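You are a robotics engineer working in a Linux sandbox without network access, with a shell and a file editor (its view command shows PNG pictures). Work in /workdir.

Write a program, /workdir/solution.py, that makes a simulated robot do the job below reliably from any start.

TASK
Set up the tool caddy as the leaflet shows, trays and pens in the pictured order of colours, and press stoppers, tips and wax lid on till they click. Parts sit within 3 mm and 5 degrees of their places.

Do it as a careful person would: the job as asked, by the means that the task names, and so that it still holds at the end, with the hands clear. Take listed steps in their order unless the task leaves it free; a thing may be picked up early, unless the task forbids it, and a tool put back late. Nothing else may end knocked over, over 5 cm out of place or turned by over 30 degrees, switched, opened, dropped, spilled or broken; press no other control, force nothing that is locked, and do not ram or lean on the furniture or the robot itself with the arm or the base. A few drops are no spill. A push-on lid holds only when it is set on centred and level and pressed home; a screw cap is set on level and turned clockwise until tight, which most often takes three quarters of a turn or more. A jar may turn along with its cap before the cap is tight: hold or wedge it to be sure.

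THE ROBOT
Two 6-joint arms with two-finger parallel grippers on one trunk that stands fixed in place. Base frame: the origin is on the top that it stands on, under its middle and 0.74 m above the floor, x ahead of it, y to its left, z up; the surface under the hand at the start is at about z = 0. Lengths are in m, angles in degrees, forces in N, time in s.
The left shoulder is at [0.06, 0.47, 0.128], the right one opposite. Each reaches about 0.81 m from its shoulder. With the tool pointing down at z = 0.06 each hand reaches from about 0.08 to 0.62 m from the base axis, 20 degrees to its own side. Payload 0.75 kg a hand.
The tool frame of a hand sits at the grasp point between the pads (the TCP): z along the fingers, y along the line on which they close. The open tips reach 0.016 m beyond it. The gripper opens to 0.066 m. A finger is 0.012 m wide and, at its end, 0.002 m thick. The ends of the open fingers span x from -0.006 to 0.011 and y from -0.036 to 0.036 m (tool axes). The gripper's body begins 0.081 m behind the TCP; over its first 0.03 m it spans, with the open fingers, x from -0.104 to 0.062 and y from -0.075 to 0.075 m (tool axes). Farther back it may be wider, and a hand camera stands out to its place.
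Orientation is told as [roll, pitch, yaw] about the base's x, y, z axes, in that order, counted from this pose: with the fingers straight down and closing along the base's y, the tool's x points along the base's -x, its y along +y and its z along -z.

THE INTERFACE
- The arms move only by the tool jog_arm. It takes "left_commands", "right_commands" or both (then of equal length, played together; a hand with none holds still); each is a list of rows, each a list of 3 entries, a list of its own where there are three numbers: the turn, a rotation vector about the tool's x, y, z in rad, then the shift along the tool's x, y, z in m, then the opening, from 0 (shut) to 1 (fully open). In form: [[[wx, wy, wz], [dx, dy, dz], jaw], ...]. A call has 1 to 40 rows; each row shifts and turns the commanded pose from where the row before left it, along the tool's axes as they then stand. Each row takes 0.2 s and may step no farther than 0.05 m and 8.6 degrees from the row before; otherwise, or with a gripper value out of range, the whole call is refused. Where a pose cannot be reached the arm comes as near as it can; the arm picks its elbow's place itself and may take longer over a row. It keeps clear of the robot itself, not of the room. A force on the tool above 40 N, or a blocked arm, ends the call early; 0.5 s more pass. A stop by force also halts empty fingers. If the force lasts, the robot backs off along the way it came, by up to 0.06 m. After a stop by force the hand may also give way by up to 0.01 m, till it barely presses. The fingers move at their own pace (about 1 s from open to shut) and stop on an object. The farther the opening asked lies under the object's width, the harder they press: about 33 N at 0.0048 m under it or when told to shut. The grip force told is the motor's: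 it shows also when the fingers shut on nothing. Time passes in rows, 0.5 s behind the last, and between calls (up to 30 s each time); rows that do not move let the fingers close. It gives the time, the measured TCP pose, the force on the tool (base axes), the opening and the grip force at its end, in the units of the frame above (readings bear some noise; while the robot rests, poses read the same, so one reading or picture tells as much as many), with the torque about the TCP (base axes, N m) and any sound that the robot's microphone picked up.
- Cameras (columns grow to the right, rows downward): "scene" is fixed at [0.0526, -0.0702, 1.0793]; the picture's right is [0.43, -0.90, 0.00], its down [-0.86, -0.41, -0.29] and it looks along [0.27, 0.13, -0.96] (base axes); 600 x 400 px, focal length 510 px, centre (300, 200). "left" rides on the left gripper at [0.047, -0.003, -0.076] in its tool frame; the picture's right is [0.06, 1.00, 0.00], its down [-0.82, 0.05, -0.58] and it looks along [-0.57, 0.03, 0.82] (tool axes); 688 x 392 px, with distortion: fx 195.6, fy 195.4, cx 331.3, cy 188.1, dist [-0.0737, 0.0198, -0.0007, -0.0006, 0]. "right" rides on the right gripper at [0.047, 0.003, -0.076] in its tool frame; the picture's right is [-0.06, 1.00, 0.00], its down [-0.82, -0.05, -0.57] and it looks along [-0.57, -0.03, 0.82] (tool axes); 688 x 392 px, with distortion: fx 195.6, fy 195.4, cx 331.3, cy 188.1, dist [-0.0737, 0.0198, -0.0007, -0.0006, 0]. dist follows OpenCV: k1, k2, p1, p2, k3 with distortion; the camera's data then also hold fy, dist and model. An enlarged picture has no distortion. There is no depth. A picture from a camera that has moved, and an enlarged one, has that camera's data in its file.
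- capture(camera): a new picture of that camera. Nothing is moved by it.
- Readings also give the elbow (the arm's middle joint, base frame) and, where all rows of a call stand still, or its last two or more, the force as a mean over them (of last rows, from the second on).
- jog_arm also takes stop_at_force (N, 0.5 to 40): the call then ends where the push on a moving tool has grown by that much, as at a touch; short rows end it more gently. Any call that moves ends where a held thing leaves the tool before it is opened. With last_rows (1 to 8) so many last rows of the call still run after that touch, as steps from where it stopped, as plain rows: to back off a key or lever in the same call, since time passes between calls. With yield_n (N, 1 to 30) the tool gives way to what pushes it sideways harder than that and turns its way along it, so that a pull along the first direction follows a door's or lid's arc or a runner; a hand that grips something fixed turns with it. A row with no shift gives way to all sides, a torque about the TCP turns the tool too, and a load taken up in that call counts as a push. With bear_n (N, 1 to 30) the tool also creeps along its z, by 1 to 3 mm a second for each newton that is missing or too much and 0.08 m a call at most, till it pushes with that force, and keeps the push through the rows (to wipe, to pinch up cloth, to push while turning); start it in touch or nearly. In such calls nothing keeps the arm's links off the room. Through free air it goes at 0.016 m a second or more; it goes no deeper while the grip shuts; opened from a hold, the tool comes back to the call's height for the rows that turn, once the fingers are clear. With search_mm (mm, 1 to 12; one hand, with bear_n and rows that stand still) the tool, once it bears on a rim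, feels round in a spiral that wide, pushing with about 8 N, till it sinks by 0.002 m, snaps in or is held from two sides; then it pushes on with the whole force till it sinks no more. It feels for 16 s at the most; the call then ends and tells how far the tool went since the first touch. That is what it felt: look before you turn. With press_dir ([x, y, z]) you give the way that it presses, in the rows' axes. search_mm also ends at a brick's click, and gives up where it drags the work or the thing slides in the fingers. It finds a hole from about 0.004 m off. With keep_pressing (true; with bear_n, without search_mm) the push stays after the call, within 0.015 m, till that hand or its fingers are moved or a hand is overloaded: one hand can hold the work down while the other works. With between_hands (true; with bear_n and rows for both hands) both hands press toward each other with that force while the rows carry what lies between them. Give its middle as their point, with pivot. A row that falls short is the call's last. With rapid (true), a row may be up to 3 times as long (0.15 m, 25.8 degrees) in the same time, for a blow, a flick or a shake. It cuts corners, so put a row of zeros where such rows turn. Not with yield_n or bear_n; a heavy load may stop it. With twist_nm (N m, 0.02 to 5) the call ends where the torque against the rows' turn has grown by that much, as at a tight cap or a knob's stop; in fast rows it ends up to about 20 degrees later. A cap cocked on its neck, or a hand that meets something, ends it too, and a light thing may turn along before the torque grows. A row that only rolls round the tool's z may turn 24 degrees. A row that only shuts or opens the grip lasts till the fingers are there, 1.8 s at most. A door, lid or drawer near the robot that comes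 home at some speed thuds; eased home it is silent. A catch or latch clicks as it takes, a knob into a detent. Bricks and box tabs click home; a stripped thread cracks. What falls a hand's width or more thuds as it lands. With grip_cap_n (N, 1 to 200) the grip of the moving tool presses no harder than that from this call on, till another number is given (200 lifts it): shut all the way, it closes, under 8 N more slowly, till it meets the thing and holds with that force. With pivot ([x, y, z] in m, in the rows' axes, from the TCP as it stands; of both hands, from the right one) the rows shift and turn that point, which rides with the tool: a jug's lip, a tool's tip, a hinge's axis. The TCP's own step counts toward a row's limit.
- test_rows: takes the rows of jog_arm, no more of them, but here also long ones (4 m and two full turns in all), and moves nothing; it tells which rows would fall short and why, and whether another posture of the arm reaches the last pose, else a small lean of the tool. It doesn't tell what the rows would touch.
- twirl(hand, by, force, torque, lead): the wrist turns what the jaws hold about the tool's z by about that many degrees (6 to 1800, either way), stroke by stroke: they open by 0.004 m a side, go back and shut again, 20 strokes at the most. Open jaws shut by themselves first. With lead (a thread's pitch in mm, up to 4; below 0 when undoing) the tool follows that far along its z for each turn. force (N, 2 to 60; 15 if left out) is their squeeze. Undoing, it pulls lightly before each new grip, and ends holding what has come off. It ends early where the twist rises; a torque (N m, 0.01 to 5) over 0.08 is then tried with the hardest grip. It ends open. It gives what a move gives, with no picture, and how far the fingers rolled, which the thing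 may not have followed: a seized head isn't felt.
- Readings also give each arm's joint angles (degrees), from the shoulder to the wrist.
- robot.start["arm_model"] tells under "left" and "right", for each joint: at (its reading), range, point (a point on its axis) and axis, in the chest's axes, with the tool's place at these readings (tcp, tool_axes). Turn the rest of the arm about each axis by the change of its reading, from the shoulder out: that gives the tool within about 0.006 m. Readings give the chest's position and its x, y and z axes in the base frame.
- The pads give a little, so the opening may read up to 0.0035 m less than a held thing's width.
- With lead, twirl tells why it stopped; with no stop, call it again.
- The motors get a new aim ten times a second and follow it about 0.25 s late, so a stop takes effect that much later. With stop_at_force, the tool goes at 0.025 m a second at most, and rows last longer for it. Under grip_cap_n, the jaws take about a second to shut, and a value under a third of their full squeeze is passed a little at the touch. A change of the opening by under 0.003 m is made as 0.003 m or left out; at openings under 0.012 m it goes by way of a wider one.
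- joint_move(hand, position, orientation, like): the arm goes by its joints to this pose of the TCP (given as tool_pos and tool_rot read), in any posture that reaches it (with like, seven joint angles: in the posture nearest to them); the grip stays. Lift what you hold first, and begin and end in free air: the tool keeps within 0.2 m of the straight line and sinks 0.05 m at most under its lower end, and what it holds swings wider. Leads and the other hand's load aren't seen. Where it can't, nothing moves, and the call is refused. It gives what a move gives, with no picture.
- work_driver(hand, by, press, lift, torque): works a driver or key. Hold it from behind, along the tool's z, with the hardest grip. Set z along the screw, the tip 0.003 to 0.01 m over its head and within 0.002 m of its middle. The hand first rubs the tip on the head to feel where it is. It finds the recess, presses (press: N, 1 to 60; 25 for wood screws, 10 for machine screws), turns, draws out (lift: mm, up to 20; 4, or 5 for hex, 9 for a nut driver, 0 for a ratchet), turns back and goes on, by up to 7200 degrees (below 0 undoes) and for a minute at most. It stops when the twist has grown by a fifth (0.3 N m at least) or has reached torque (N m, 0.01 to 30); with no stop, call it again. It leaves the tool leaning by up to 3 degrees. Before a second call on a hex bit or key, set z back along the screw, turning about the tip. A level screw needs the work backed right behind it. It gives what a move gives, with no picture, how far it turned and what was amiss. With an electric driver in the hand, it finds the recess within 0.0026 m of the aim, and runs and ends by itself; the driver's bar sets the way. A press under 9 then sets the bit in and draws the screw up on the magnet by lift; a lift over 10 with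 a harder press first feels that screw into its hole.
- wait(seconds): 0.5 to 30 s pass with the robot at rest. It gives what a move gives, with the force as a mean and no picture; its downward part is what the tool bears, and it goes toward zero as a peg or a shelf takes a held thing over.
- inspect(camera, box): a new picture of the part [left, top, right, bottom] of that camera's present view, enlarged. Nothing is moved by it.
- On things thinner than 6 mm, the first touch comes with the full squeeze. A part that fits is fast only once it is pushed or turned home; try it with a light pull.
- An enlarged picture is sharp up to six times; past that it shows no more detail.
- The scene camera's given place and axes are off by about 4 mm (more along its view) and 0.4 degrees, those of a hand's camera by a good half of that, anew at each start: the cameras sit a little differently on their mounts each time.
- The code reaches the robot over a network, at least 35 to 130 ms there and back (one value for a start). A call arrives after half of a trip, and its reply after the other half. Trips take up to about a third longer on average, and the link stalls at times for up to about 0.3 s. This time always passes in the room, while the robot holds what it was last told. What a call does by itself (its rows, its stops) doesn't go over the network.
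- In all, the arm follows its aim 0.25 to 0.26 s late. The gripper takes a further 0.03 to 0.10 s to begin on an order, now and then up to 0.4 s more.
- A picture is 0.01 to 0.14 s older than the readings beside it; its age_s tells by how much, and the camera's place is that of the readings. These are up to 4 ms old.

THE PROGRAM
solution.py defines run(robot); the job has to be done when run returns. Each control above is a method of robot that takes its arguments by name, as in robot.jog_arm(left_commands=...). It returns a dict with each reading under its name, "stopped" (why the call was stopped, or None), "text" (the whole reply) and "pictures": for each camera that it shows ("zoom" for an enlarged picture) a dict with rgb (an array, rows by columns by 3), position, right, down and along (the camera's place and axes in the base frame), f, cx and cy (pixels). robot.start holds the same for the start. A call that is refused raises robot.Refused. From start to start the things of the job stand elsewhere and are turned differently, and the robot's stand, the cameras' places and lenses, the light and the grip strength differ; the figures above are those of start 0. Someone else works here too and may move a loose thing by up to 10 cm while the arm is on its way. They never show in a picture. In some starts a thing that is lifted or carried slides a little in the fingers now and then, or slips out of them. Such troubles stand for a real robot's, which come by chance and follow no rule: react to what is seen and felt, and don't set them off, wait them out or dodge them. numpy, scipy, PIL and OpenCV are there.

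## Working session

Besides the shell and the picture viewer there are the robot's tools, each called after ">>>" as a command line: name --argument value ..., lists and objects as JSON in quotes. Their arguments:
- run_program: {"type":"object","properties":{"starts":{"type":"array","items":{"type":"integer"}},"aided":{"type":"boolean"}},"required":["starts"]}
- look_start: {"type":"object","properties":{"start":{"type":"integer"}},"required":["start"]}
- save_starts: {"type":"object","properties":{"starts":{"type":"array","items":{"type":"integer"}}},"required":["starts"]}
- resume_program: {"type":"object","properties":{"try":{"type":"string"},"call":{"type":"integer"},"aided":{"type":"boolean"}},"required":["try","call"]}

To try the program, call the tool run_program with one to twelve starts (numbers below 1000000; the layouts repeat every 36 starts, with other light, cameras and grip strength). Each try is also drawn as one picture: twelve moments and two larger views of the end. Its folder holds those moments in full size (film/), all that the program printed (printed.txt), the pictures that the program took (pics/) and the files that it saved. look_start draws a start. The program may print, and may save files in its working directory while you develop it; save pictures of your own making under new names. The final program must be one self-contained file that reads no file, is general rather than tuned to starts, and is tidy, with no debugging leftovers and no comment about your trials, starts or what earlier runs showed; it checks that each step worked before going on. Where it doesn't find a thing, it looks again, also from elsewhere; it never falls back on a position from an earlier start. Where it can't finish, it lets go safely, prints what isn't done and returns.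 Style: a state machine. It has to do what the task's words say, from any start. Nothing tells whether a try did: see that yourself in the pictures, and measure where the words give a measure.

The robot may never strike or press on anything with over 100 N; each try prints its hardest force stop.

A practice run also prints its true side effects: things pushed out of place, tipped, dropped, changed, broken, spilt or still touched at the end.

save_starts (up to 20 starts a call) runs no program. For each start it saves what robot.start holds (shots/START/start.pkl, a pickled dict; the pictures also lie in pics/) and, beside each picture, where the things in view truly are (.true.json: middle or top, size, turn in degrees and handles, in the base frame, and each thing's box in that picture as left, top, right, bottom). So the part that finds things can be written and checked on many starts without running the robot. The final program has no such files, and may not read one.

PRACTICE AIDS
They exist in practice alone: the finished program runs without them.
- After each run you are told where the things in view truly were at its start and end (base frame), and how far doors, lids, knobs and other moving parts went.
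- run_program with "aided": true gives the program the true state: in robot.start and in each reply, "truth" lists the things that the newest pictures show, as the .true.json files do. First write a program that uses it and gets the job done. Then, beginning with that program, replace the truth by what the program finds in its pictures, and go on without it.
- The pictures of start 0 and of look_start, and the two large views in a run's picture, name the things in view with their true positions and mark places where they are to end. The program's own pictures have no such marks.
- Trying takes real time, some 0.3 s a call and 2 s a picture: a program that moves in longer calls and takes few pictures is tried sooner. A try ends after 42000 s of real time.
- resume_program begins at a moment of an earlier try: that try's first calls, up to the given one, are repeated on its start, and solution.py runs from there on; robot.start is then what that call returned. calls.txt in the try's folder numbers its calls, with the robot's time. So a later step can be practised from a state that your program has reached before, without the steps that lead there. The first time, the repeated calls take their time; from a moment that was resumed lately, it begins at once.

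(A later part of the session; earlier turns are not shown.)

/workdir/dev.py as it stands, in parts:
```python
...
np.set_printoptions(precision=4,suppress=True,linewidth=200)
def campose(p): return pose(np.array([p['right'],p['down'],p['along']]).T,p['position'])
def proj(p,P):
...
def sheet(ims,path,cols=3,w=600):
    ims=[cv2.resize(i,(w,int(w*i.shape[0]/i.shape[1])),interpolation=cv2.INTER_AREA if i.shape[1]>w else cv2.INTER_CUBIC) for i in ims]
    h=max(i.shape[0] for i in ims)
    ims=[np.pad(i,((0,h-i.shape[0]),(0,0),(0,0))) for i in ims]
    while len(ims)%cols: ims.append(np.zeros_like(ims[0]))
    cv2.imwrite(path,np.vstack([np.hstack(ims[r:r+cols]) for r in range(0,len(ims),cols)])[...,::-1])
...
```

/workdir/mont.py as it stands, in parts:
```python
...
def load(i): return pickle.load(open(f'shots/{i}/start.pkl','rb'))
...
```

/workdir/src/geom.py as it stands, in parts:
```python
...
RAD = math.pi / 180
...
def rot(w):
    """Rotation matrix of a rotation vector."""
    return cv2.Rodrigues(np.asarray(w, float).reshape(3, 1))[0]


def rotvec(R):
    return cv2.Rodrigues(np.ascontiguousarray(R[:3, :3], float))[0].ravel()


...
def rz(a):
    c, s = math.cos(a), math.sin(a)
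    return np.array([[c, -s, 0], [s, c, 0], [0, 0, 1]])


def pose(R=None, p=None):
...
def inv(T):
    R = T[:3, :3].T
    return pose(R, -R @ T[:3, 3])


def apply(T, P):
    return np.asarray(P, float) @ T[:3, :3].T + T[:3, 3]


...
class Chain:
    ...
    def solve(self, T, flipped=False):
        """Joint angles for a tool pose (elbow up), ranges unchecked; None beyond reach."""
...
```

```bash
cd /workdir; head -52 runs/009_start13/printed.txt; head -3 runs/009_start13/calls.txt
```

```text
A 9.7 [-0.1   0.27  0.7  -0.06  0.17 -0.19] [-1.8  3.6 -5.7] [0.9, 0.7, -0.1] [-5.27, 6.78, -0.65]
A 18.2 [-0.11  0.28  0.68 -0.06  0.18 -0.2 ] [-1.7  3.6 -5.7] [0.9, 0.7, -0.1] [-5.12, 6.69, -0.52]
A 26.8 [-0.11  0.28  0.68 -0.06  0.18 -0.2 ] [-1.7  3.6 -5.7] [0.9, 0.7, -0.1] [-5.24, 6.62, -0.5]
A 35.4 [-0.11  0.28  0.67 -0.06  0.19 -0.2 ] [-1.7  3.6 -5.6] [0.9, 0.7, -0.1] [-5.18, 6.59, -0.52]
Arot 44.8 [-0.12  0.22  0.67  0.14  0.02 -0.56] [-1.7  2.8 -5.2] [0.6, 0.7, -0.4] None
Arot 53.3 [ 0.    0.48  0.29  0.12  0.15 -1.43] [-1.6  1.2 -5.3] [0.6, 0.7, -1.4] None
Arot 61.9 [ 0.04  0.55  0.26  0.04  0.18 -2.18] [-1.6  1.2 -5.7] [0.7, 0.7, -2.2] None
B 63.6 [-0.13  0.28 -0.11 -0.16 -0.3  -0.2 ] [ 2.2 -0.1 -1.7] [0.0, -0.2, -0.1] None
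B 65.3 [-0.23  0.07  0.08 -0.02 -0.44 -0.23] [ 2.2  0.4 -1. ] [-0.2, -0.2, 0.0] None
B 67.0 [-0.26  0.17 -0.01  0.07 -0.23 -0.18] [ 2.   0.6 -1.3] [-0.1, 0.0, 0.1] None
B 68.6 [-0.2   0.17  0.03 -0.01 -0.34 -0.1 ] [ 1.9  0.3 -1.5] [-0.1, -0.1, 0.1] None
B 70.3 [-0.16  0.12  0.15 -0.09 -0.47 -0.14] [ 1.8  0.3 -1.7] [-0.1, -0.2, 0.0] None
B 72.0 [-0.17  0.24  0.01 -0.08 -0.32 -0.15] [ 1.9  0.3 -2. ] [0.0, -0.1, 0.0] None
B 73.6 [-0.2   0.16  0.12 -0.09 -0.48 -0.18] [ 2.2  0.4 -1.9] [-0.1, -0.2, 0.0] None
B 75.3 [-0.16  0.12  0.05 -0.16 -0.3  -0.03] [ 1.9  0.6 -1.2] [0.0, -0.2, 0.1] None
D 76.8 [-0.14  0.08  0.22 -0.08 -0.37 -0.12] [ 1.2  0.7 -1.8] [0.0, -0.1, 0.0] [0.85, -0.5, 2.4]
D 78.6 [-0.13  0.07  0.24 -0.08 -0.38 -0.11] [ 1.1  0.7 -1.8] [0.0, -0.1, 0.0] [0.83, -0.18, 2.59]
D 80.1 [-0.13  0.07  0.24 -0.08 -0.38 -0.11] [ 1.1  0.7 -1.8] [0.0, -0.1, 0.0] [1.01, -0.22, 2.57]
D 81.7 [-0.13  0.07  0.24 -0.08 -0.38 -0.11] [ 1.1  0.7 -1.8] [0.0, -0.1, 0.0] [0.66, -0.26, 2.43]
D 83.3 [-0.1   0.12  0.16 -0.14 -0.27 -0.07] [ 1.1  0.7 -1.8] [0.1, -0.1, 0.0] [0.79, -0.2, 2.53]
D 84.9 [-0.1   0.12  0.16 -0.14 -0.27 -0.07] [ 1.1  0.7 -1.8] [0.1, -0.1, 0.0] [0.59, -0.46, 2.49]
D 86.5 [-0.1   0.12  0.16 -0.14 -0.27 -0.07] [ 1.1  0.7 -1.8] [0.1, -0.1, 0.0] [0.72, -0.32, 2.28]
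D 88.0 [-0.1   0.12  0.16 -0.14 -0.27 -0.07] [ 1.1  0.7 -1.8] [0.1, -0.1, 0.0] [0.86, -0.32, 2.16]
E 89.8 [-0.08  0.07  0.35 -0.07 -0.35 -0.07] [ 0.4  0.9 -2.4] [0.1, 0.0, 0.0] [1.15, -0.55, 2.45]
E 91.6 [-0.08  0.07  0.35 -0.07 -0.35 -0.07] [ 0.4  0.9 -2.4] [0.1, 0.0, 0.0] [1.35, -0.42, 2.77]
E 93.4 [-0.06  0.22  0.3  -0.13 -0.37 -0.03] [ 0.6  0.7 -3.3] [0.2, 0.0, 0.0] [-1.06, 1.61, 2.05]
E 95.2 [-0.06  0.22  0.3  -0.13 -0.37 -0.03] [ 0.6  0.7 -3.3] [0.2, 0.0, 0.0] [-1.2, 1.51, 1.7]
E 97.0 [-0.09  0.26  0.23 -0.06 -0.28 -0.08] [ 0.6  0.7 -3.3] [0.2, 0.1, 0.0] [-2.08, 2.76, 0.33]
E 98.7 [-0.09  0.26  0.23 -0.06 -0.28 -0.08] [ 0.6  0.7 -3.3] [0.2, 0.1, 0.0] [-1.99, 2.72, 0.31]
E 100.5 [-0.09  0.26  0.23 -0.06 -0.28 -0.08] [ 0.6  0.7 -3.3] [0.2, 0.1, 0.0] [-2.23, 2.8, 0.25]
E 102.3 [-0.09  0.26  0.23 -0.06 -0.28 -0.08] [ 0.6  0.7 -3.3] [0.2, 0.1, 0.0] [-2.33, 2.97, 0.35]
F 103.1 [-0.09  0.26  0.23 -0.06 -0.28 -0.08] [ 0.6  0.7 -3.3] [0.2, 0.1, 0.0] None
F 103.8 [-0.09  0.26  0.23 -0.06 -0.28 -0.08] [ 0.6  0.7 -3.3] [0.2, 0.1, 0.0] None
F 104.6 [-0.09  0.26  0.23 -0.06 -0.28 -0.08] [ 0.6  0.7 -3.3] [0.2, 0.1, 0.0] None
F 105.4 [-0.09  0.26  0.23 -0.06 -0.28 -0.08] [ 0.6  0.7 -3.3] [0.2, 0.1, 0.0] None
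F 106.2 [-0.09  0.26  0.23 -0.06 -0.28 -0.08] [ 0.6  0.7 -3.3] [0.2, 0.1, 0.0] None
F 107.0 [-0.09  0.26  0.23 -0.06 -0.28 -0.08] [ 0.6  0.7 -3.3] [0.2, 0.1, 0.0] None
G 107.7 [-0.09  0.26  0.23 -0.06 -0.28 -0.08] [ 0.6  0.7 -3.3] [0.2, 0.1, 0.0] None
G 108.5 [-0.09  0.26  0.23 -0.06 -0.28 -0.08] [ 0.6  0.7 -3.3] [0.2, 0.1, 0.0] None
G 109.3 [-0.1   0.25  0.27 -0.06 -0.3  -0.09] [ 0.6  0.8 -3.4] [0.2, 0.1, 0.0] None
G 110.1 [-0.1   0.25  0.27 -0.06 -0.3  -0.09] [ 0.6  0.8 -3.4] [0.2, 0.1, 0.0] None
G 110.8 [-0.02  0.25  0.27 -0.06 -0.3  -0.01] [ 0.1  0.4 -3.4] [0.2, 0.1, 0.0] None
G 111.6 [-0.02  0.25  0.27 -0.06 -0.3  -0.01] [ 0.1  0.4 -3.4] [0.2, 0.1, 0.0] None
G 112.4 [ 0.04  0.24  0.28 -0.06 -0.31  0.06] [-0.3  0.1 -3.4] [0.2, 0.1, 0.0] None
G 113.2 [ 0.2   0.46  0.4  -0.08 -0.    0.02] [-2.3  0.6 -5.7] [0.7, 0.5, -0.2] None
G 114.0 [ 0.22  0.46  0.39 -0.14  0.08  0.05] [-2.4  0.8 -5.7] [0.8, 0.5, -0.2] None
G 114.8 [ 0.22  0.46  0.39 -0.14  0.08  0.05] [-2.4  0.8 -5.7] [0.8, 0.5, -0.2] None
G 115.5 [ 0.33  0.5   0.3  -0.14  0.14  0.06] [-2.9  0.1 -5.5] [0.8, 0.5, -0.3] None
G 116.3 [ 0.33  0.5   0.3  -0.14  0.14  0.06] [-2.9  0.1 -5.5] [0.8, 0.5, -0.3] None
G 117.1 [ 0.4   0.45  0.37 -0.14  0.11  0.03] [-3.5 -0.1 -5.5] [0.8, 0.5, -0.4] None
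G 117.8 [ 0.4   0.45  0.37 -0.14  0.11  0.03] [-3.5 -0.1 -5.5] [0.8, 0.5, -0.4] None
G 118.6 [ 0.4   0.45  0.37 -0.14  0.11  0.03] [-3.5 -0.1 -5.5] [0.8, 0.5, -0.4] None
1 1.1 s joint_move
2 9.7 s jog_arm
3 18.2 s jog_arm
```

```bash
cd /workdir; cat > src/fit.py <<'E'
from geom import *

# ------------------------------------------------------ pictures and models

class View:
    """An undistorted picture with its pinhole camera (pose: camera to base)."""

    def __init__(self, picture, camera_pose=None):
        self.rgb = np.ascontiguousarray(picture["rgb"])
        self.height, self.width = self.rgb.shape[:2]
        self.f = float(picture["f"])
        self.centre = np.array([picture["cx"], picture["cy"]], float) - 0.5
        self.pose = camera_of(picture) if camera_pose is None else camera_pose
        self._smooth = {}

    def project(self, P):
        C = apply(inv(self.pose), P)
        return self.f * C[..., :2] / np.maximum(C[..., 2:], 1e-4) + self.centre

    def rays(self, uv):
        d = (np.asarray(uv, float) - self.centre) / self.f
        return np.concatenate([d, np.ones(d.shape[:-1] + (1,))], -1) @ self.pose[:3, :3].T

    def on_level(self, uv, z):
        """Where the rays through these pixels meet the level plane at height z."""
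        d, eye = self.rays(uv), self.pose[:3, 3]
        return eye + d * ((z - eye[2]) / np.minimum(d[..., 2:], -1e-6))

    def inside(self, uv, border=0):
        return ((uv[..., 0] >= border) & (uv[..., 0] <= self.width - 1 - border)
                & (uv[..., 1] >= border) & (uv[..., 1] <= self.height - 1 - border))

    def pixels_per_m(self, point):
        return self.f / max(0.02, apply(inv(self.pose), point)[2])

    def smooth(self, sigma):
        """Blurred brightness and two colour differences."""
        if sigma not in self._smooth:
            mix = np.array([[0.33, 0.34, 0.33], [0.7, -0.7, 0], [0.4, 0.4, -0.8]], np.float32)
            image = cv2.transform(self.rgb.astype(np.float32), mix)
            self._smooth[sigma] = cv2.GaussianBlur(image, (0, 0), sigma)
        return self._smooth[sigma]


def camera_of(picture):
    u, _, vt = np.linalg.svd(np.array([picture["right"], picture["down"], picture["along"]]).T)
    return pose(u @ vt, picture["position"])


def sample(image, uv):
    uv = np.asarray(uv, np.float32)
    flat = uv.reshape(-1, 2)
    rows = -(-len(flat) // 1024)
    grid = np.zeros((rows * 1024, 2), np.float32)
    grid[:len(flat)] = flat
    out = cv2.remap(image, grid.reshape(rows, 1024, 2), None, cv2.INTER_LINEAR,
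                    borderMode=cv2.BORDER_REPLICATE)
    return out.reshape((-1,) + image.shape[2:])[:len(flat)].reshape(uv.shape[:-1] + image.shape[2:])


class Shape:
    """A body as its edges (with both face normals) and its triangles."""

    def __init__(self):
        self.edges = np.zeros((0, 4, 3))
        self.weight = np.zeros(0)
        self.outline_only = np.zeros(0, bool)
        self.triangles = np.zeros((0, 3, 3))

    def loft(self, rings, weights=None, sides=1.0, curved=False, ends=(-Z, Z), caps=(True, True)):
        """Adds the surface through rings that run anticlockwise, seen from the last one."""
        rings = np.asarray(rings, float)
        after = np.roll(rings, -1, 1)
        normals = np.cross(after[1:] - rings[:-1], rings[1:] - after[:-1])
        normals /= np.linalg.norm(normals, axis=2, keepdims=True) + 1e-15
        count = rings.shape[1]
        faces = np.concatenate([np.broadcast_to(ends[0], (1, count, 3)), normals,
                                np.broadcast_to(ends[1], (1, count, 3))])
        weights = np.ones(len(rings)) if weights is None else np.asarray(weights, float)
        sides = np.broadcast_to(sides, (len(rings) - 1, count))
        around = np.stack([rings, after, faces[:-1], faces[1:]], 2).reshape(-1, 4, 3)
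        upward = np.stack([rings[:-1], rings[1:], np.roll(normals, 1, 1), normals], 2).reshape(-1, 4, 3)
        weight = np.r_[np.repeat(weights, count), sides.ravel()]
        outline = np.r_[np.repeat(weights < 0, count), np.full(len(upward), curved) | (sides.ravel() < 0)]
        keep = weight != 0
        self.edges = np.concatenate([self.edges, np.concatenate([around, upward])[keep]])
        self.weight = np.r_[self.weight, np.abs(weight[keep])]
        self.outline_only = np.r_[self.outline_only, outline[keep]]
        coarse = rings[:, ::3] if curved else rings
        after = np.roll(coarse, -1, 1)
        parts = [self.triangles,
                 np.stack([coarse[:-1], after[:-1], after[1:]], 2).reshape(-1, 3, 3),
                 np.stack([coarse[:-1], after[1:], coarse[1:]], 2).reshape(-1, 3, 3)]
        for ring, capped in zip(coarse[[0, -1]], caps):
            if capped:
                parts.append(np.stack([np.broadcast_to(ring[0], ring[2:].shape), ring[1:-1], ring[2:]], 1))
        self.triangles = np.concatenate(parts)
        return self

    def prism(self, outline, low, high, **options):
        return self.loft([level(outline, low), level(outline, high)], **options)

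    def hollow(self, outline, low, high, **options):
        """Adds a pocket that is open at the top."""
        return self.loft([level(outline, low)[::-1], level(outline, high)[::-1]],
                         ends=(Z, Z), caps=(False, False), **options)

    def turned(self, profile, **options):
        """Adds a body of revolution from (radius, height) pairs."""
        return self.loft([level(circle(r), z) for r, z in profile], curved=True, **options)

    @property
    def vertices(self):
        return self.triangles.reshape(-1, 3)

    def points(self, eye, spacing):
        """Points on the edges that face the eye: edge numbers and places along them."""
        a, b, n1, n2 = self.edges.transpose(1, 0, 2)
        sight = eye - (a + b) / 2
        sight /= np.linalg.norm(sight, axis=1, keepdims=True)
        front1, front2 = (n1 * sight).sum(1) > 0, (n2 * sight).sum(1) > 0
        seen = np.where(self.outline_only, front1 ^ front2, front1 | front2)
        length = np.linalg.norm(np.cross(b - a, sight), axis=1) * seen
        ends = np.cumsum(length)
        marks = np.arange(spacing / 2, ends[-1], spacing)
        index = np.searchsorted(ends, marks)
        return index, 1 - (ends[index] - marks) / length[index]

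    def at(self, index, share):
        a, b = self.edges[index, 0], self.edges[index, 1]
        return a + share[:, None] * (b - a), (b - a) / np.linalg.norm(b - a, axis=1, keepdims=True)

    def hides(self, P, eye, clear=0.0006):
        """Which of the points (in this shape's frame) the shape hides from the eye."""
        a, b, c = (self.triangles - eye).transpose(1, 0, 2)
        sides = np.stack([np.cross(a, b), np.cross(b, c), np.cross(c, a)])
        volume = (sides[0] * c).sum(1)
        sides = (sides * np.sign(volume)[:, None]).astype(np.float32)
        d = P - eye
        reach = np.linalg.norm(d, axis=1)
        s0, s1, s2 = (d / reach[:, None]).astype(np.float32) @ sides.transpose(0, 2, 1)
        hit = (s0 > 0) & (s1 > 0) & (s2 > 0)
        return (hit & (np.abs(volume) < (s0 + s1 + s2) * (reach[:, None] - clear))).any(1)


def level(outline, z):
    outline = np.asarray(outline, float)
    return np.c_[outline, np.full(len(outline), z)]


def circle(radius, centre=(0, 0), count=48):
    a = np.arange(count) * 2 * math.pi / count
    return np.c_[np.cos(a), np.sin(a)] * radius + centre


def rectangle(x0, x1, y0, y1):
    return np.array([[x0, y0], [x1, y0], [x1, y1], [x0, y1]], float)


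def mirrored(half):
    """A whole outline from its right half, given from front to back."""
    half = np.asarray(half, float)
    return np.vstack([half, half[::-1] * [-1, 1]])


# ------------------------------------------------------------ edge fitting

def cover(view, bodies, grow=0):
    """Mask of the pixels that convex bodies (arrays of corners in the base frame) cover."""
    mask = np.zeros((view.height, view.width), np.uint8)
    for corners in bodies:
        ahead = apply(inv(view.pose), corners)[:, 2] > 0.004
        if ahead.sum() >= 3:
            uv = np.clip(view.project(corners[ahead]), -8000, 8000)
            cv2.fillConvexPoly(mask, cv2.convexHull(np.round(uv).astype(np.int32)), 1)
    return cv2.dilate(mask, np.ones((2 * grow + 1,) * 2, np.uint8)) if grow else mask


class Trace:
    """The visible edge points of posed shapes in one view, and the picture's edges near them."""

    def __init__(self, view, T, group, blockers=(), mask=None, count=320):
        self.view = view
        bodies = [(shape, T @ place) for shape, place in group] + list(blockers)
        eye = view.pose[:3, 3]
        middle = view.on_level([view.width / 2, view.height / 2], T[2, 3])
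        size = max(np.ptp(shape.vertices, axis=0).max() for shape, _ in group)
        near = T[:3, 3] if size < 0.15 or np.linalg.norm(middle - T[:3, 3]) > 0.2 else middle
        self.scale = view.pixels_per_m(near)
        spacing = max(3.0 / self.scale, min(size, view.width / self.scale) / 90)
        found = []
        for number, (shape, place) in enumerate(group):
            index, share = shape.points(apply(inv(T @ place), eye), spacing)
            P, D = shape.at(index, share)
            found.append(np.c_[apply(place, P), D @ place[:3, :3].T, shape.weight[index],
                               np.full(len(P), number), index, share])
        rows = np.vstack(found)
        world = apply(T, rows[:, :3])
        uv = view.project(world)
        keep = view.inside(uv, 3) & (apply(inv(view.pose), world)[:, 2] > 0.02)
        if mask is not None:
            keep &= sample(mask, uv) == 0
        rows = rows[keep]
        rows = rows[np.unique(np.linspace(0, len(rows) - 1, min(len(rows), 2 * count)).astype(int))]
        for shape, place in bodies:
            if len(rows):
                back = inv(place)
                rows = rows[~shape.hides(apply(back @ T, rows[:, :3]), apply(back, eye))]
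        self.P, self.D, self.weight, self.source = rows[:, :3], rows[:, 3:6], rows[:, 6], rows[:, 7:]

    def __len__(self):
        return len(self.P)

    def lines(self, T):
        """Picture positions and unit normals of the points at this pose."""
        uv = self.view.project(apply(T, self.P))
        along = self.view.project(apply(T, self.P + 1e-4 * self.D)) - uv
        along /= np.linalg.norm(along, axis=1, keepdims=True) + 1e-12
        return uv, along[:, ::-1] * [1, -1]

    def search(self, T, radius, most=4):
        """Finds the strongest edges of the picture across each point, within radius pixels."""
        self.uv, self.normal = self.lines(T)
        step = 0.5 if radius <= 8 else 1.0 if radius <= 20 else 2.0
        steps = np.arange(-radius - 2 * step, radius + 2.5 * step, step)
        across = self.uv[:, None] + steps[:, None] * self.normal[:, None]
        along = self.normal[:, None, ::-1] * [1, -1] * (1 + step)
        image = self.view.smooth(0.4 + 0.8 * step)
        profile = sum(sample(image, across + k * along) for k in (-1, 0, 1)) / 3
        slope = np.linalg.norm(profile[:, 2:] - profile[:, :-2], axis=2) / (2 * step)
        before, here, behind = slope[:, :-2], slope[:, 1:-1], slope[:, 2:]
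        contrast = here * (0.6 + 0.8 * step) / (25 + profile[:, 2:-2, 0])
        contrast = np.where((here >= before) & (here > behind), contrast, 0)
        best = np.argsort(-contrast, axis=1)[:, :most]
        pick = lambda a: np.take_along_axis(a, best, 1)
        bend = np.minimum(pick(before) - 2 * pick(here) + pick(behind), -1e-6)
        self.offset = steps[2:-2][best] + step * np.clip((pick(before) - pick(behind)) / (2 * bend), -1, 1)
        self.strength = pick(contrast) ** 2 / (pick(contrast) ** 2 + 0.02 ** 2)

    def match(self, T, sigma):
        """Distance to the likeliest edges, the weight of each point, and the Jacobian."""
        M = inv(self.view.pose) @ T
        C = apply(M, self.P)
        uv = self.view.f * C[:, :2] / C[:, 2:] + self.view.centre
        miss = self.offset - ((uv - self.uv) * self.normal).sum(1, keepdims=True)
        likely = self.strength * np.exp(-0.5 * (miss / sigma) ** 2)
        total = likely.sum(1) + 1e-9
        pull = np.c_[self.normal, -(self.normal * C[:, :2]).sum(1) / C[:, 2]] * (self.view.f / C[:, 2:])
        pull = pull @ M[:3, :3]
        return ((likely * miss).sum(1) / total, self.weight * total / (total + 0.3),
                np.c_[pull, np.cross(self.P, pull)])

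    def best_shift(self, T, radius):
        """The shift in the picture, within radius pixels, that puts most points on edges."""
        step = max(1.0, radius / 12)
        image = self.view.smooth(round(0.4 + 0.6 * step, 1))
        light = (0.6 + 0.6 * step) / (25 + image[..., :1])
        gx = cv2.Sobel(image, -1, 1, 0, ksize=1) * light / 2
        gy = cv2.Sobel(image, -1, 0, 1, ksize=1) * light / 2
        tensor = np.stack([(gx * gx).sum(2), (gx * gy).sum(2), (gy * gy).sum(2)], 2)
        few = slice(None, None, 1 + len(self) // 160)
        uv, n = (a[few] for a in self.lines(T))
        span = np.arange(-radius, radius + step / 2, step)
        shifts = np.stack(np.meshgrid(span, span), -1).reshape(-1, 2)
        t = sample(tensor, uv + shifts[:, None])
        across = t[..., 0] * n[:, 0] ** 2 + 2 * t[..., 1] * n[:, 0] * n[:, 1] + t[..., 2] * n[:, 1] ** 2
        power = np.maximum(across - 3 * (t[..., 0] + t[..., 2] - across), 0)
        score = (power / (power + 0.035 ** 2)) @ self.weight[few]
        return shifts[np.argmax(score * (1 - 0.12 * (shifts ** 2).sum(1) / radius ** 2))]


def nudged(T, step):
    return T @ pose(rot(step[3:]), step[:3])


def offset_of(T0, T):
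    D = inv(T0) @ T
    return np.r_[D[:3, 3], rotvec(D)]


class Fit:
    """A fitted pose, the share of edge points that the picture bears out, and its information."""

    def __init__(self, T, score=0.0, information=None, traces=()):
        self.T, self.score, self.traces = T, score, traces
        self.information = np.zeros((6, 6)) if information is None else information


def fit_pose(views, group, T0, prior, reach, blockers=(), masks=None, slide=0.0):
    """Fits rigidly joined shapes to the edges in the views.

    prior is the 6 x 6 information about the pose (shift, then turn, in its own axes),
    reach how far (m) an edge may lie from its guess, slide how far the whole may.
    """
    masks = masks or [None] * len(views)
    T = T0

    def trace():
        found = [Trace(v, T, group, blockers, m) for v, m in zip(views, masks)]
        return [t for t in found if len(t) >= 12]

    traces = trace()
    if traces and slide:
        first = traces[0]
        shift = first.best_shift(T, max(4.0, slide * first.scale))
        uv, normal = first.lines(T)
        first.search(T, 2)
        J = first.match(T, 1.0)[2]
        H = J.T @ J / len(J) * 4 + prior + np.diag([0, 0, 0, 1e5, 1e5, 1e5])
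        T = nudged(T, np.linalg.solve(H, J.T @ (normal @ shift) / len(J) * 4))
        traces = trace()
    H = np.zeros((6, 6))
    for stage, share in enumerate((1.0, 0.45, 0.0)):
        if stage == 2:
            traces = trace()
        if not traces:
            return Fit(T0)
        radii = [float(np.clip(reach * share * t.scale, 3.0, 40.0)) for t in traces]
        for t, radius in zip(traces, radii):
            t.search(T, radius)
        for narrowing in (0.55, 0.55, 0.45, 0.45, 0.35, 0.3, 0.25, 0.25):
            H, g = np.zeros((6, 6)), np.zeros(6)
            for t, radius in zip(traces, radii):
                sigma = max(0.8, radius * narrowing)
                miss, weight, J = t.match(T, sigma)
                weight = weight * min(1.0, 40 / len(t)) / (0.5 * sigma) ** 2
                H += (J.T * weight) @ J
                g += J.T @ (weight * miss)
            T = nudged(T, np.linalg.solve(H + prior, g - prior @ offset_of(T0, T)))
    weights = [t.match(T, 1.0)[1].sum() * 1.3 / t.weight.sum() for t in traces]
    return Fit(T, float(np.average(weights, weights=[len(t) for t in traces])), H, traces)


def spread(shift, turn):
    """Information for a pose known to these shifts (m) and turns (degrees) in its own axes."""
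    return np.diag(1 / np.r_[np.broadcast_to(shift, 3), np.broadcast_to(turn, 3) * RAD] ** 2)
E
cat > shapes_dev.py <<'E'
from dev import *
from fit import *
MM=1e-3
def caddy(p):
    s=Shape(); g=lambda k:p[k]*MM
    s.prism(rectangle(-.132,.132,-.083,.083),0,g('top'),weights=[0.5,1],caps=(False,False))
    s.prism(rectangle(-.132,g('bx'),g('by'),.083),g('top'),.034,weights=[0.01,1])
    for i in range(4):
        s.hollow(mirrored([[g('pw'),g('p0')],[g('pw'),g('p1')],[g('pn'),g('p2')]])+[g('px')+(i-1.5)*g('pitch'),0],g('floor'),g('top'))
    for i in range(3):
        s.hollow(circle(g('hr'),(g('hx')+i*g('hp'),g('hy'))),0.01,.034,curved=True,sides=0,weights=[0,1])
    s.hollow(circle(g('wr'),(g('wx'),g('wy'))),g('wfloor'),g('top'),curved=True,sides=0)
    return s
CADDY=dict(top=16,bx=52,by=31,pw=23.2,p0=-73,p1=-14,p2=20,pn=11.5,px=0,pitch=64,floor=11,hr=7.5,hx=-97,hp=60,hy=57,wr=17.6,wx=96,wy=57,wfloor=11)
def draw(view,T,group,im=None,col=(0,255,255),blockers=(),mask=None,k=2):
    if im is None: im=cv2.resize(view.rgb,None,fx=k,fy=k,interpolation=cv2.INTER_CUBIC)
    k=im.shape[1]/view.width
    t=Trace(view,T,group,blockers,mask,count=1000)
    if len(t):
        for u in t.lines(T)[0]: cv2.circle(im,tuple(np.round(((u+.5)*k-.5)*8).astype(int)),9,col,-1,cv2.LINE_AA,3)
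    return im
def darkmask(v,t=62):
    g=cv2.GaussianBlur(v.rgb,(0,0),1.5).astype(int)
    m=((g.max(2)<t+25)&(g.max(2)-g.min(2)<22)).astype(np.uint8)
    m=cv2.morphologyEx(m,cv2.MORPH_OPEN,np.ones((13,13),np.uint8))
    return cv2.dilate(m,np.ones((11,11),np.uint8))
def bundle(make,p,obs,free,rounds=4,radius=(6,4,3,3),lock=None):
    """obs: list of [view,T,mask,prior]; refines p and every T"""
    for it in range(rounds):
        s=make(p); ds=[make({**p,k:p[k]+0.02}) for k in free]
        n=len(free); tr=[]
        for o in obs:
            t=Trace(o[0],o[1],[(s,np.eye(4))],mask=o[2],count=500); t.search(o[1],radius[min(it,len(radius)-1)])
            idx=t.source[:,1].astype(int); sh=t.source[:,2]
            t.dP=np.stack([(d.at(idx,sh)[0]-t.P)/0.02 for d in ds],2) if n else np.zeros((len(t),3,0)); t.P0=t.P.copy(); tr.append(t)
        dp=np.zeros(n)
        for sg in np.array([.5,.4,.35,.3,.3,.3])*radius[min(it,len(radius)-1)]:
            N=n+6*len(obs); H=np.zeros((N,N)); g=np.zeros(N); H[:n,:n]+=np.eye(n)*0.3; res=[]
            for i,(o,t) in enumerate(zip(obs,tr)):
                t.P=t.P0+t.dP@dp
                miss,w,J=t.match(o[1],sg)
                JJ=np.c_[np.einsum('ij,ijk->ik',J[:,:3],t.dP),J]; ix=np.r_[np.arange(n),n+6*i+np.arange(6)]
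                H[np.ix_(ix,ix)]+=(JJ.T*w)@JJ; g[ix]+=JJ.T@(w*miss); H[np.ix_(ix[n:],ix[n:])]+=o[3]
                res.append((np.sqrt((w*miss**2).sum()/w.sum()),w.sum()/t.weight.sum()*1.3))
            x=np.linalg.solve(H,g); dp+=x[:n]
            for i,o in enumerate(obs): o[1]=nudged(o[1],x[n+6*i:n+6*i+6])
        for k,d in zip(free,dp): p[k]=round(float(p[k]+d),3)
    sd=np.sqrt(np.diag(np.linalg.inv(H))[:n])*0.5
    print({k:(round(p[k],2),round(float(s),2)) for k,s in zip(free,sd)}); print(np.round(np.array(res).T,2))
    return p
def loadpic(base):
    d=json.load(open(base+'.json')); d['rgb']=cv2.imread(base+'.png')[...,::-1].copy(); return d
E
cat > t4.py <<'E'
from shapes_dev import *
import time
L=pickle.load(open('log6.pkl','rb')); L7,_=pickle.load(open('log7.pkl','rb'))
V=[View(loadpic('runs/004_start13/pics/008_zoom'))]+[View(l['zoom']) for l in L if l['tag']=='caddy']+[View(L7[2]['zoom'])]
T0=pose(rz(-91*RAD),[0.331,-0.042,0]); p=dict(CADDY); s=caddy(p)
obs=[];ims=[]
for v in V:
    t0=time.time()
    m=darkmask(v)
    f=fit_pose([v],[(s,np.eye(4))],T0,spread(0.02,4 if len(obs) else 0.5),0.008,masks=[m],slide=0.025)
    print(round(f.score,2),offset_of(T0,f.T)*np.r_[1e3,1e3,1e3,1/RAD,1/RAD,1/RAD],time.time()-t0)
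    obs.append([v,f.T,m,spread(0.05,10)]); ims.append(draw(v,f.T,[(s,np.eye(4))],mask=m))
sheet(ims,'v/a.png')
E
python3 t4.py
```

```text
0.8 [ -3.4818 -15.275    1.1913  -0.1474   0.0755   0.1852] 0.12437868118286133
0.76 [ -8.4957 -10.0331   0.5214  -1.7839   0.1618  -0.1036] 0.08352279663085938
0.74 [ -7.1492 -10.1703   5.2819  -1.7382  -0.4928  -0.6662] 0.08136653900146484
0.56 [11.5551  3.8051  2.7263  2.7038 -1.9077  1.2607] 0.08157706260681152
0.69 [ 7.4779  7.4201  0.6878  1.6841 -0.9924  2.3209] 0.08450818061828613
0.71 [ 4.655   5.8749  1.4789  1.8293 -1.7751  2.8752] 0.0883338451385498
0.53 [ 4.1016  5.8317 -8.4551 -0.2857  1.0085  2.4521] 0.0897834300994873
0.64 [ 3.5408  2.7711 -5.3319  0.8421 -0.5928  2.7845] 0.08574986457824707
0.74 [ -4.5425 -16.0108   4.5927  -2.7447  -0.7079  -0.4861] 0.08645224571228027
```

View /workdir/v/a.png

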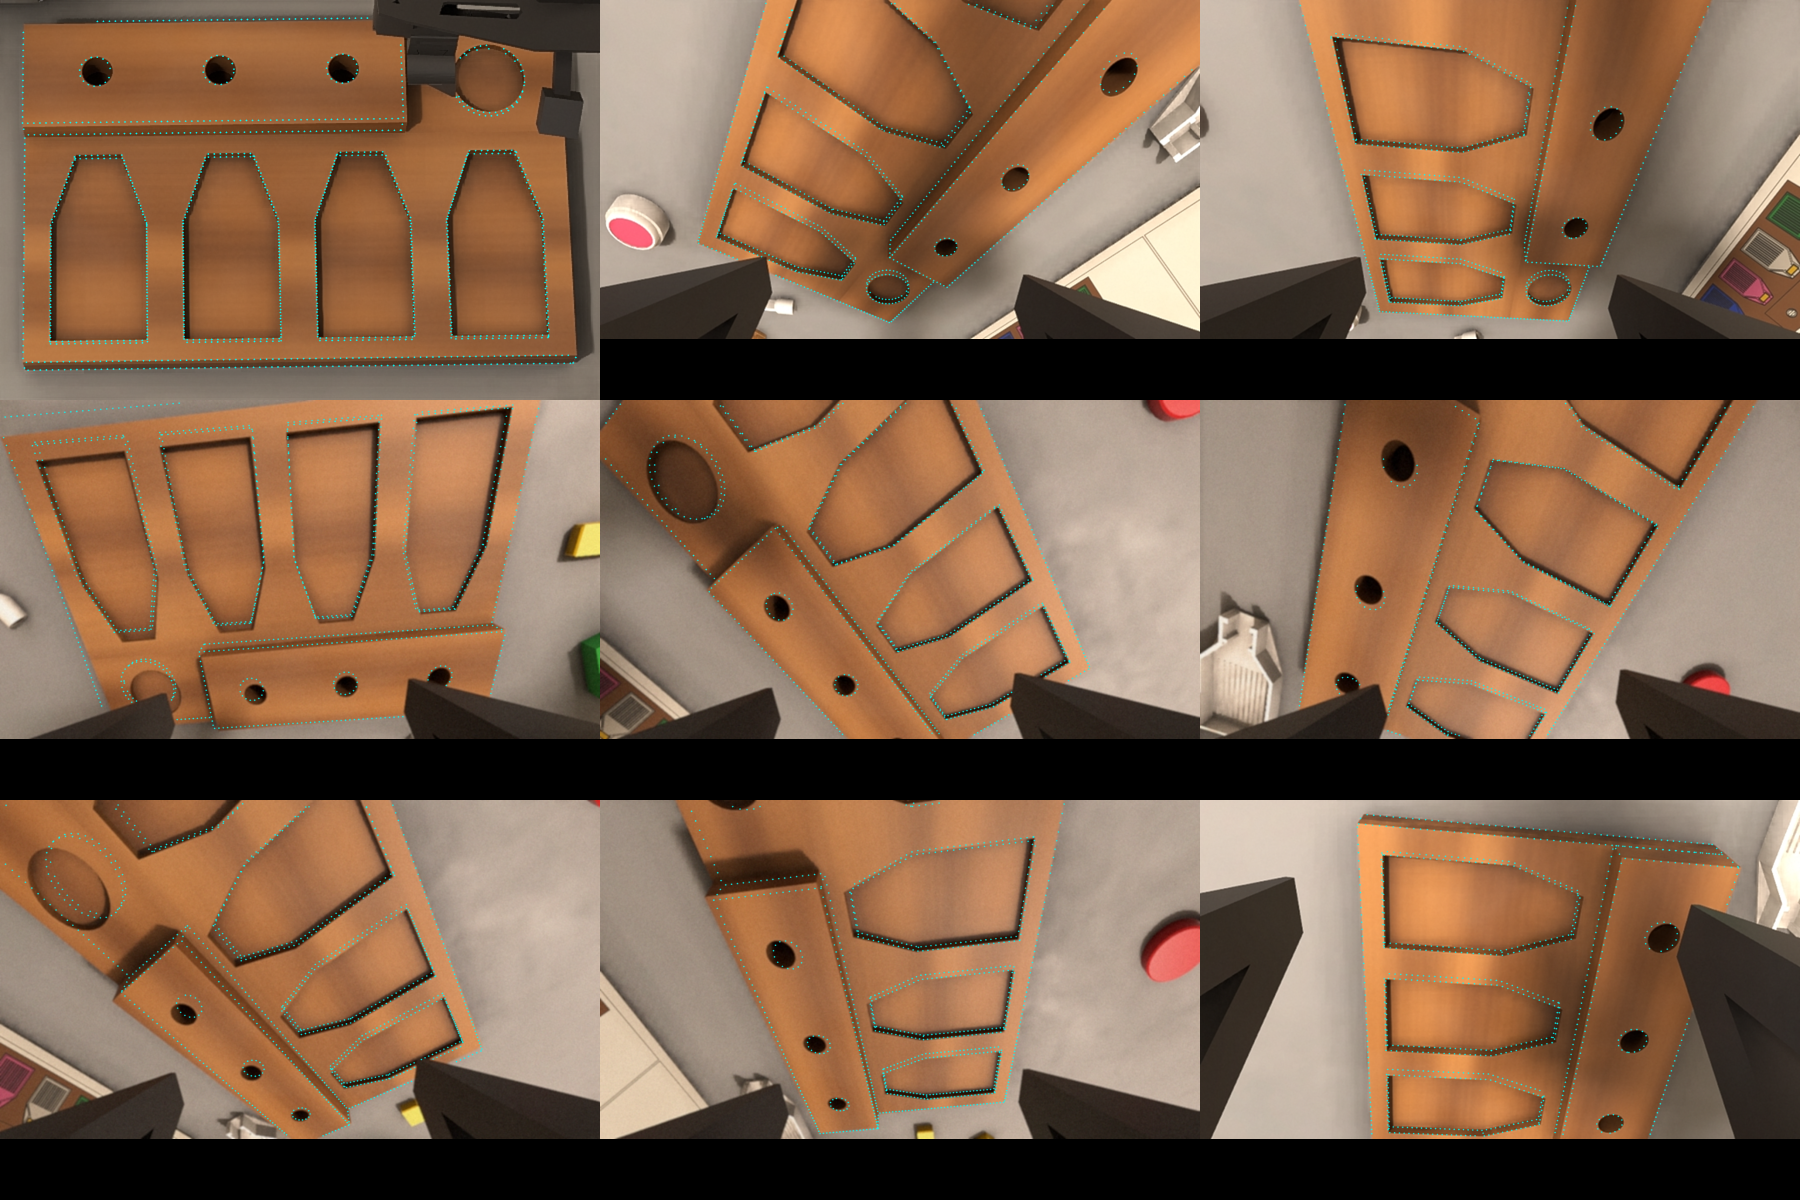

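```bash
cd /workdir; python3 - <<'E'
s=open('src/fit.py').read()
s=s.replace("upward = np.stack([rings[:-1], rings[1:], np.roll(normals, 1, 1), normals], 2)","upward = np.stack([rings[:-1], rings[1:], normals, np.roll(normals, 1, 1)], 2)")
s=s.replace("""        seen = np.where(self.outline_only, front1 ^ front2, front1 | front2)
""","""        concave = (np.cross(n1, n2) * (b - a)).sum(1) > 1e-9
        seen = np.where(self.outline_only, (front1 ^ front2) & ~concave,
                        np.where(concave, front1 & front2, front1 | front2))
""")
open('src/fit.py','w').write(s)
s=open('shapes_dev.py').read()
s=s.replace(".034,weights=[0.01,1])",".034,weights=[0.5,1],ends=(Z,Z))")
open('shapes_dev.py','w').write(s)
E
cat > t4.py <<'E'
from shapes_dev import *
import time
L=pickle.load(open('log6.pkl','rb')); L7,_=pickle.load(open('log7.pkl','rb'))
V=[View(loadpic('runs/004_start13/pics/008_zoom'))]+[View(l['zoom']) for l in L if l['tag']=='caddy']+[View(L7[2]['zoom'])]
T0=pose(rz(-91*RAD),[0.331,-0.042,0]); p=dict(CADDY); p.update(top=14,floor=9,wfloor=9)
for rep in range(3):
  s=caddy(p); obs=[]
  for v in V:
    m=darkmask(v)
    f=fit_pose([v],[(s,np.eye(4))],T0,spread(0.02,4 if len(obs) else 0.5),0.012,masks=[m],slide=0.025)
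    if rep==2: print(round(f.score,2),offset_of(T0,f.T)*np.r_[1e3,1e3,1e3,1/RAD,1/RAD,1/RAD])
    obs.append([v,f.T,m,spread(0.05,10),f.score])
  obs=sorted(obs,key=lambda o:-o[4])[:5+2*rep]
  p=bundle(caddy,p,obs,list(p),radius=(8,5,3,2))
s=caddy(p)
sheet([draw(o[0],o[1],[(s,np.eye(4))],mask=o[2]) for o in obs[-4:]],'v/a.png',2,800)
E
python3 t4.py
```

```text
{'top': (17.76, 0.06), 'bx': (54.11, 0.07), 'by': (29.92, 0.02), 'pw': (23.16, 0.01), 'p0': (-72.63, 0.02), 'p1': (-13.8, 0.07), 'p2': (20.68, 0.03), 'pn': (10.94, 0.03), 'px': (0.04, 0.03), 'pitch': (64.03, 0.01), 'floor': (11.76, 0.07), 'hr': (7.38, 0.02), 'hx': (-95.96, 0.05), 'hp': (60.02, 0.04), 'hy': (57.98, 0.03), 'wr': (17.54, 0.04), 'wx': (96.21, 0.08), 'wy': (57.99, 0.06), 'wfloor': (11.77, 0.16)}
[[0.18 0.32 0.18 0.33 0.26]
 [0.9  0.91 0.95 0.83 0.84]]
{'top': (17.83, 0.04), 'bx': (54.11, 0.05), 'by': (29.95, 0.02), 'pw': (23.14, 0.01), 'p0': (-72.58, 0.02), 'p1': (-13.75, 0.06), 'p2': (20.67, 0.02), 'pn': (10.92, 0.02), 'px': (0.07, 0.03), 'pitch': (64.02, 0.01), 'floor': (11.79, 0.05), 'hr': (7.33, 0.02), 'hx': (-95.94, 0.05), 'hp': (60.01, 0.03), 'hy': (58.03, 0.03), 'wr': (17.52, 0.02), 'wx': (96.05, 0.05), 'wy': (57.99, 0.04), 'wfloor': (11.93, 0.12)}
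[[0.32 0.18 0.17 0.25 0.29 0.32 0.32]
 [0.9  0.95 0.9  0.84 0.87 0.83 0.81]]
0.96 [ -3.6162 -15.0367  -2.3139  -0.2402   0.1857   0.1936]
0.96 [-9.3076 -9.9773  0.4566 -2.3951  0.6451 -0.3488]
0.92 [-7.5739 -9.7694  4.3095 -2.3695 -0.27   -0.8853]
0.87 [10.4547  6.9682 -0.6453  0.6386 -1.7311  2.7362]
0.88 [ 7.4329  8.073  -0.0751  0.5325 -1.713   2.7228]
0.89 [ 4.6105  6.2131 -0.4161  0.5167 -1.7354  2.8056]
0.9 [ 6.6793  6.8299 -2.3625  1.3052 -1.9927  3.0455]
0.88 [ 5.6138  4.4223 -2.7794  1.0914 -1.5981  3.2799]
0.9 [ -5.2865 -15.984    4.0188  -3.0467  -0.2635  -0.7141]
{'top': (17.86, 0.04), 'bx': (54.08, 0.04), 'by': (29.96, 0.02), 'pw': (23.11, 0.01), 'p0': (-72.57, 0.02), 'p1': (-13.72, 0.06), 'p2': (20.67, 0.02), 'pn': (10.89, 0.02), 'px': (0.04, 0.02), 'pitch': (63.98, 0.01), 'floor': (11.8, 0.05), 'hr': (7.3, 0.02), 'hx': (-95.95, 0.05), 'hp': (59.99, 0.03), 'hy': (58.05, 0.03), 'wr': (17.53, 0.02), 'wx': (95.98, 0.04), 'wy': (58.0, 0.04), 'wfloor': (11.93, 0.11)}
[[0.33 0.18 0.19 0.27 0.28 0.32 0.31 0.29 0.23]
 [0.89 0.94 0.9  0.84 0.87 0.83 0.81 0.83 0.83]]
```

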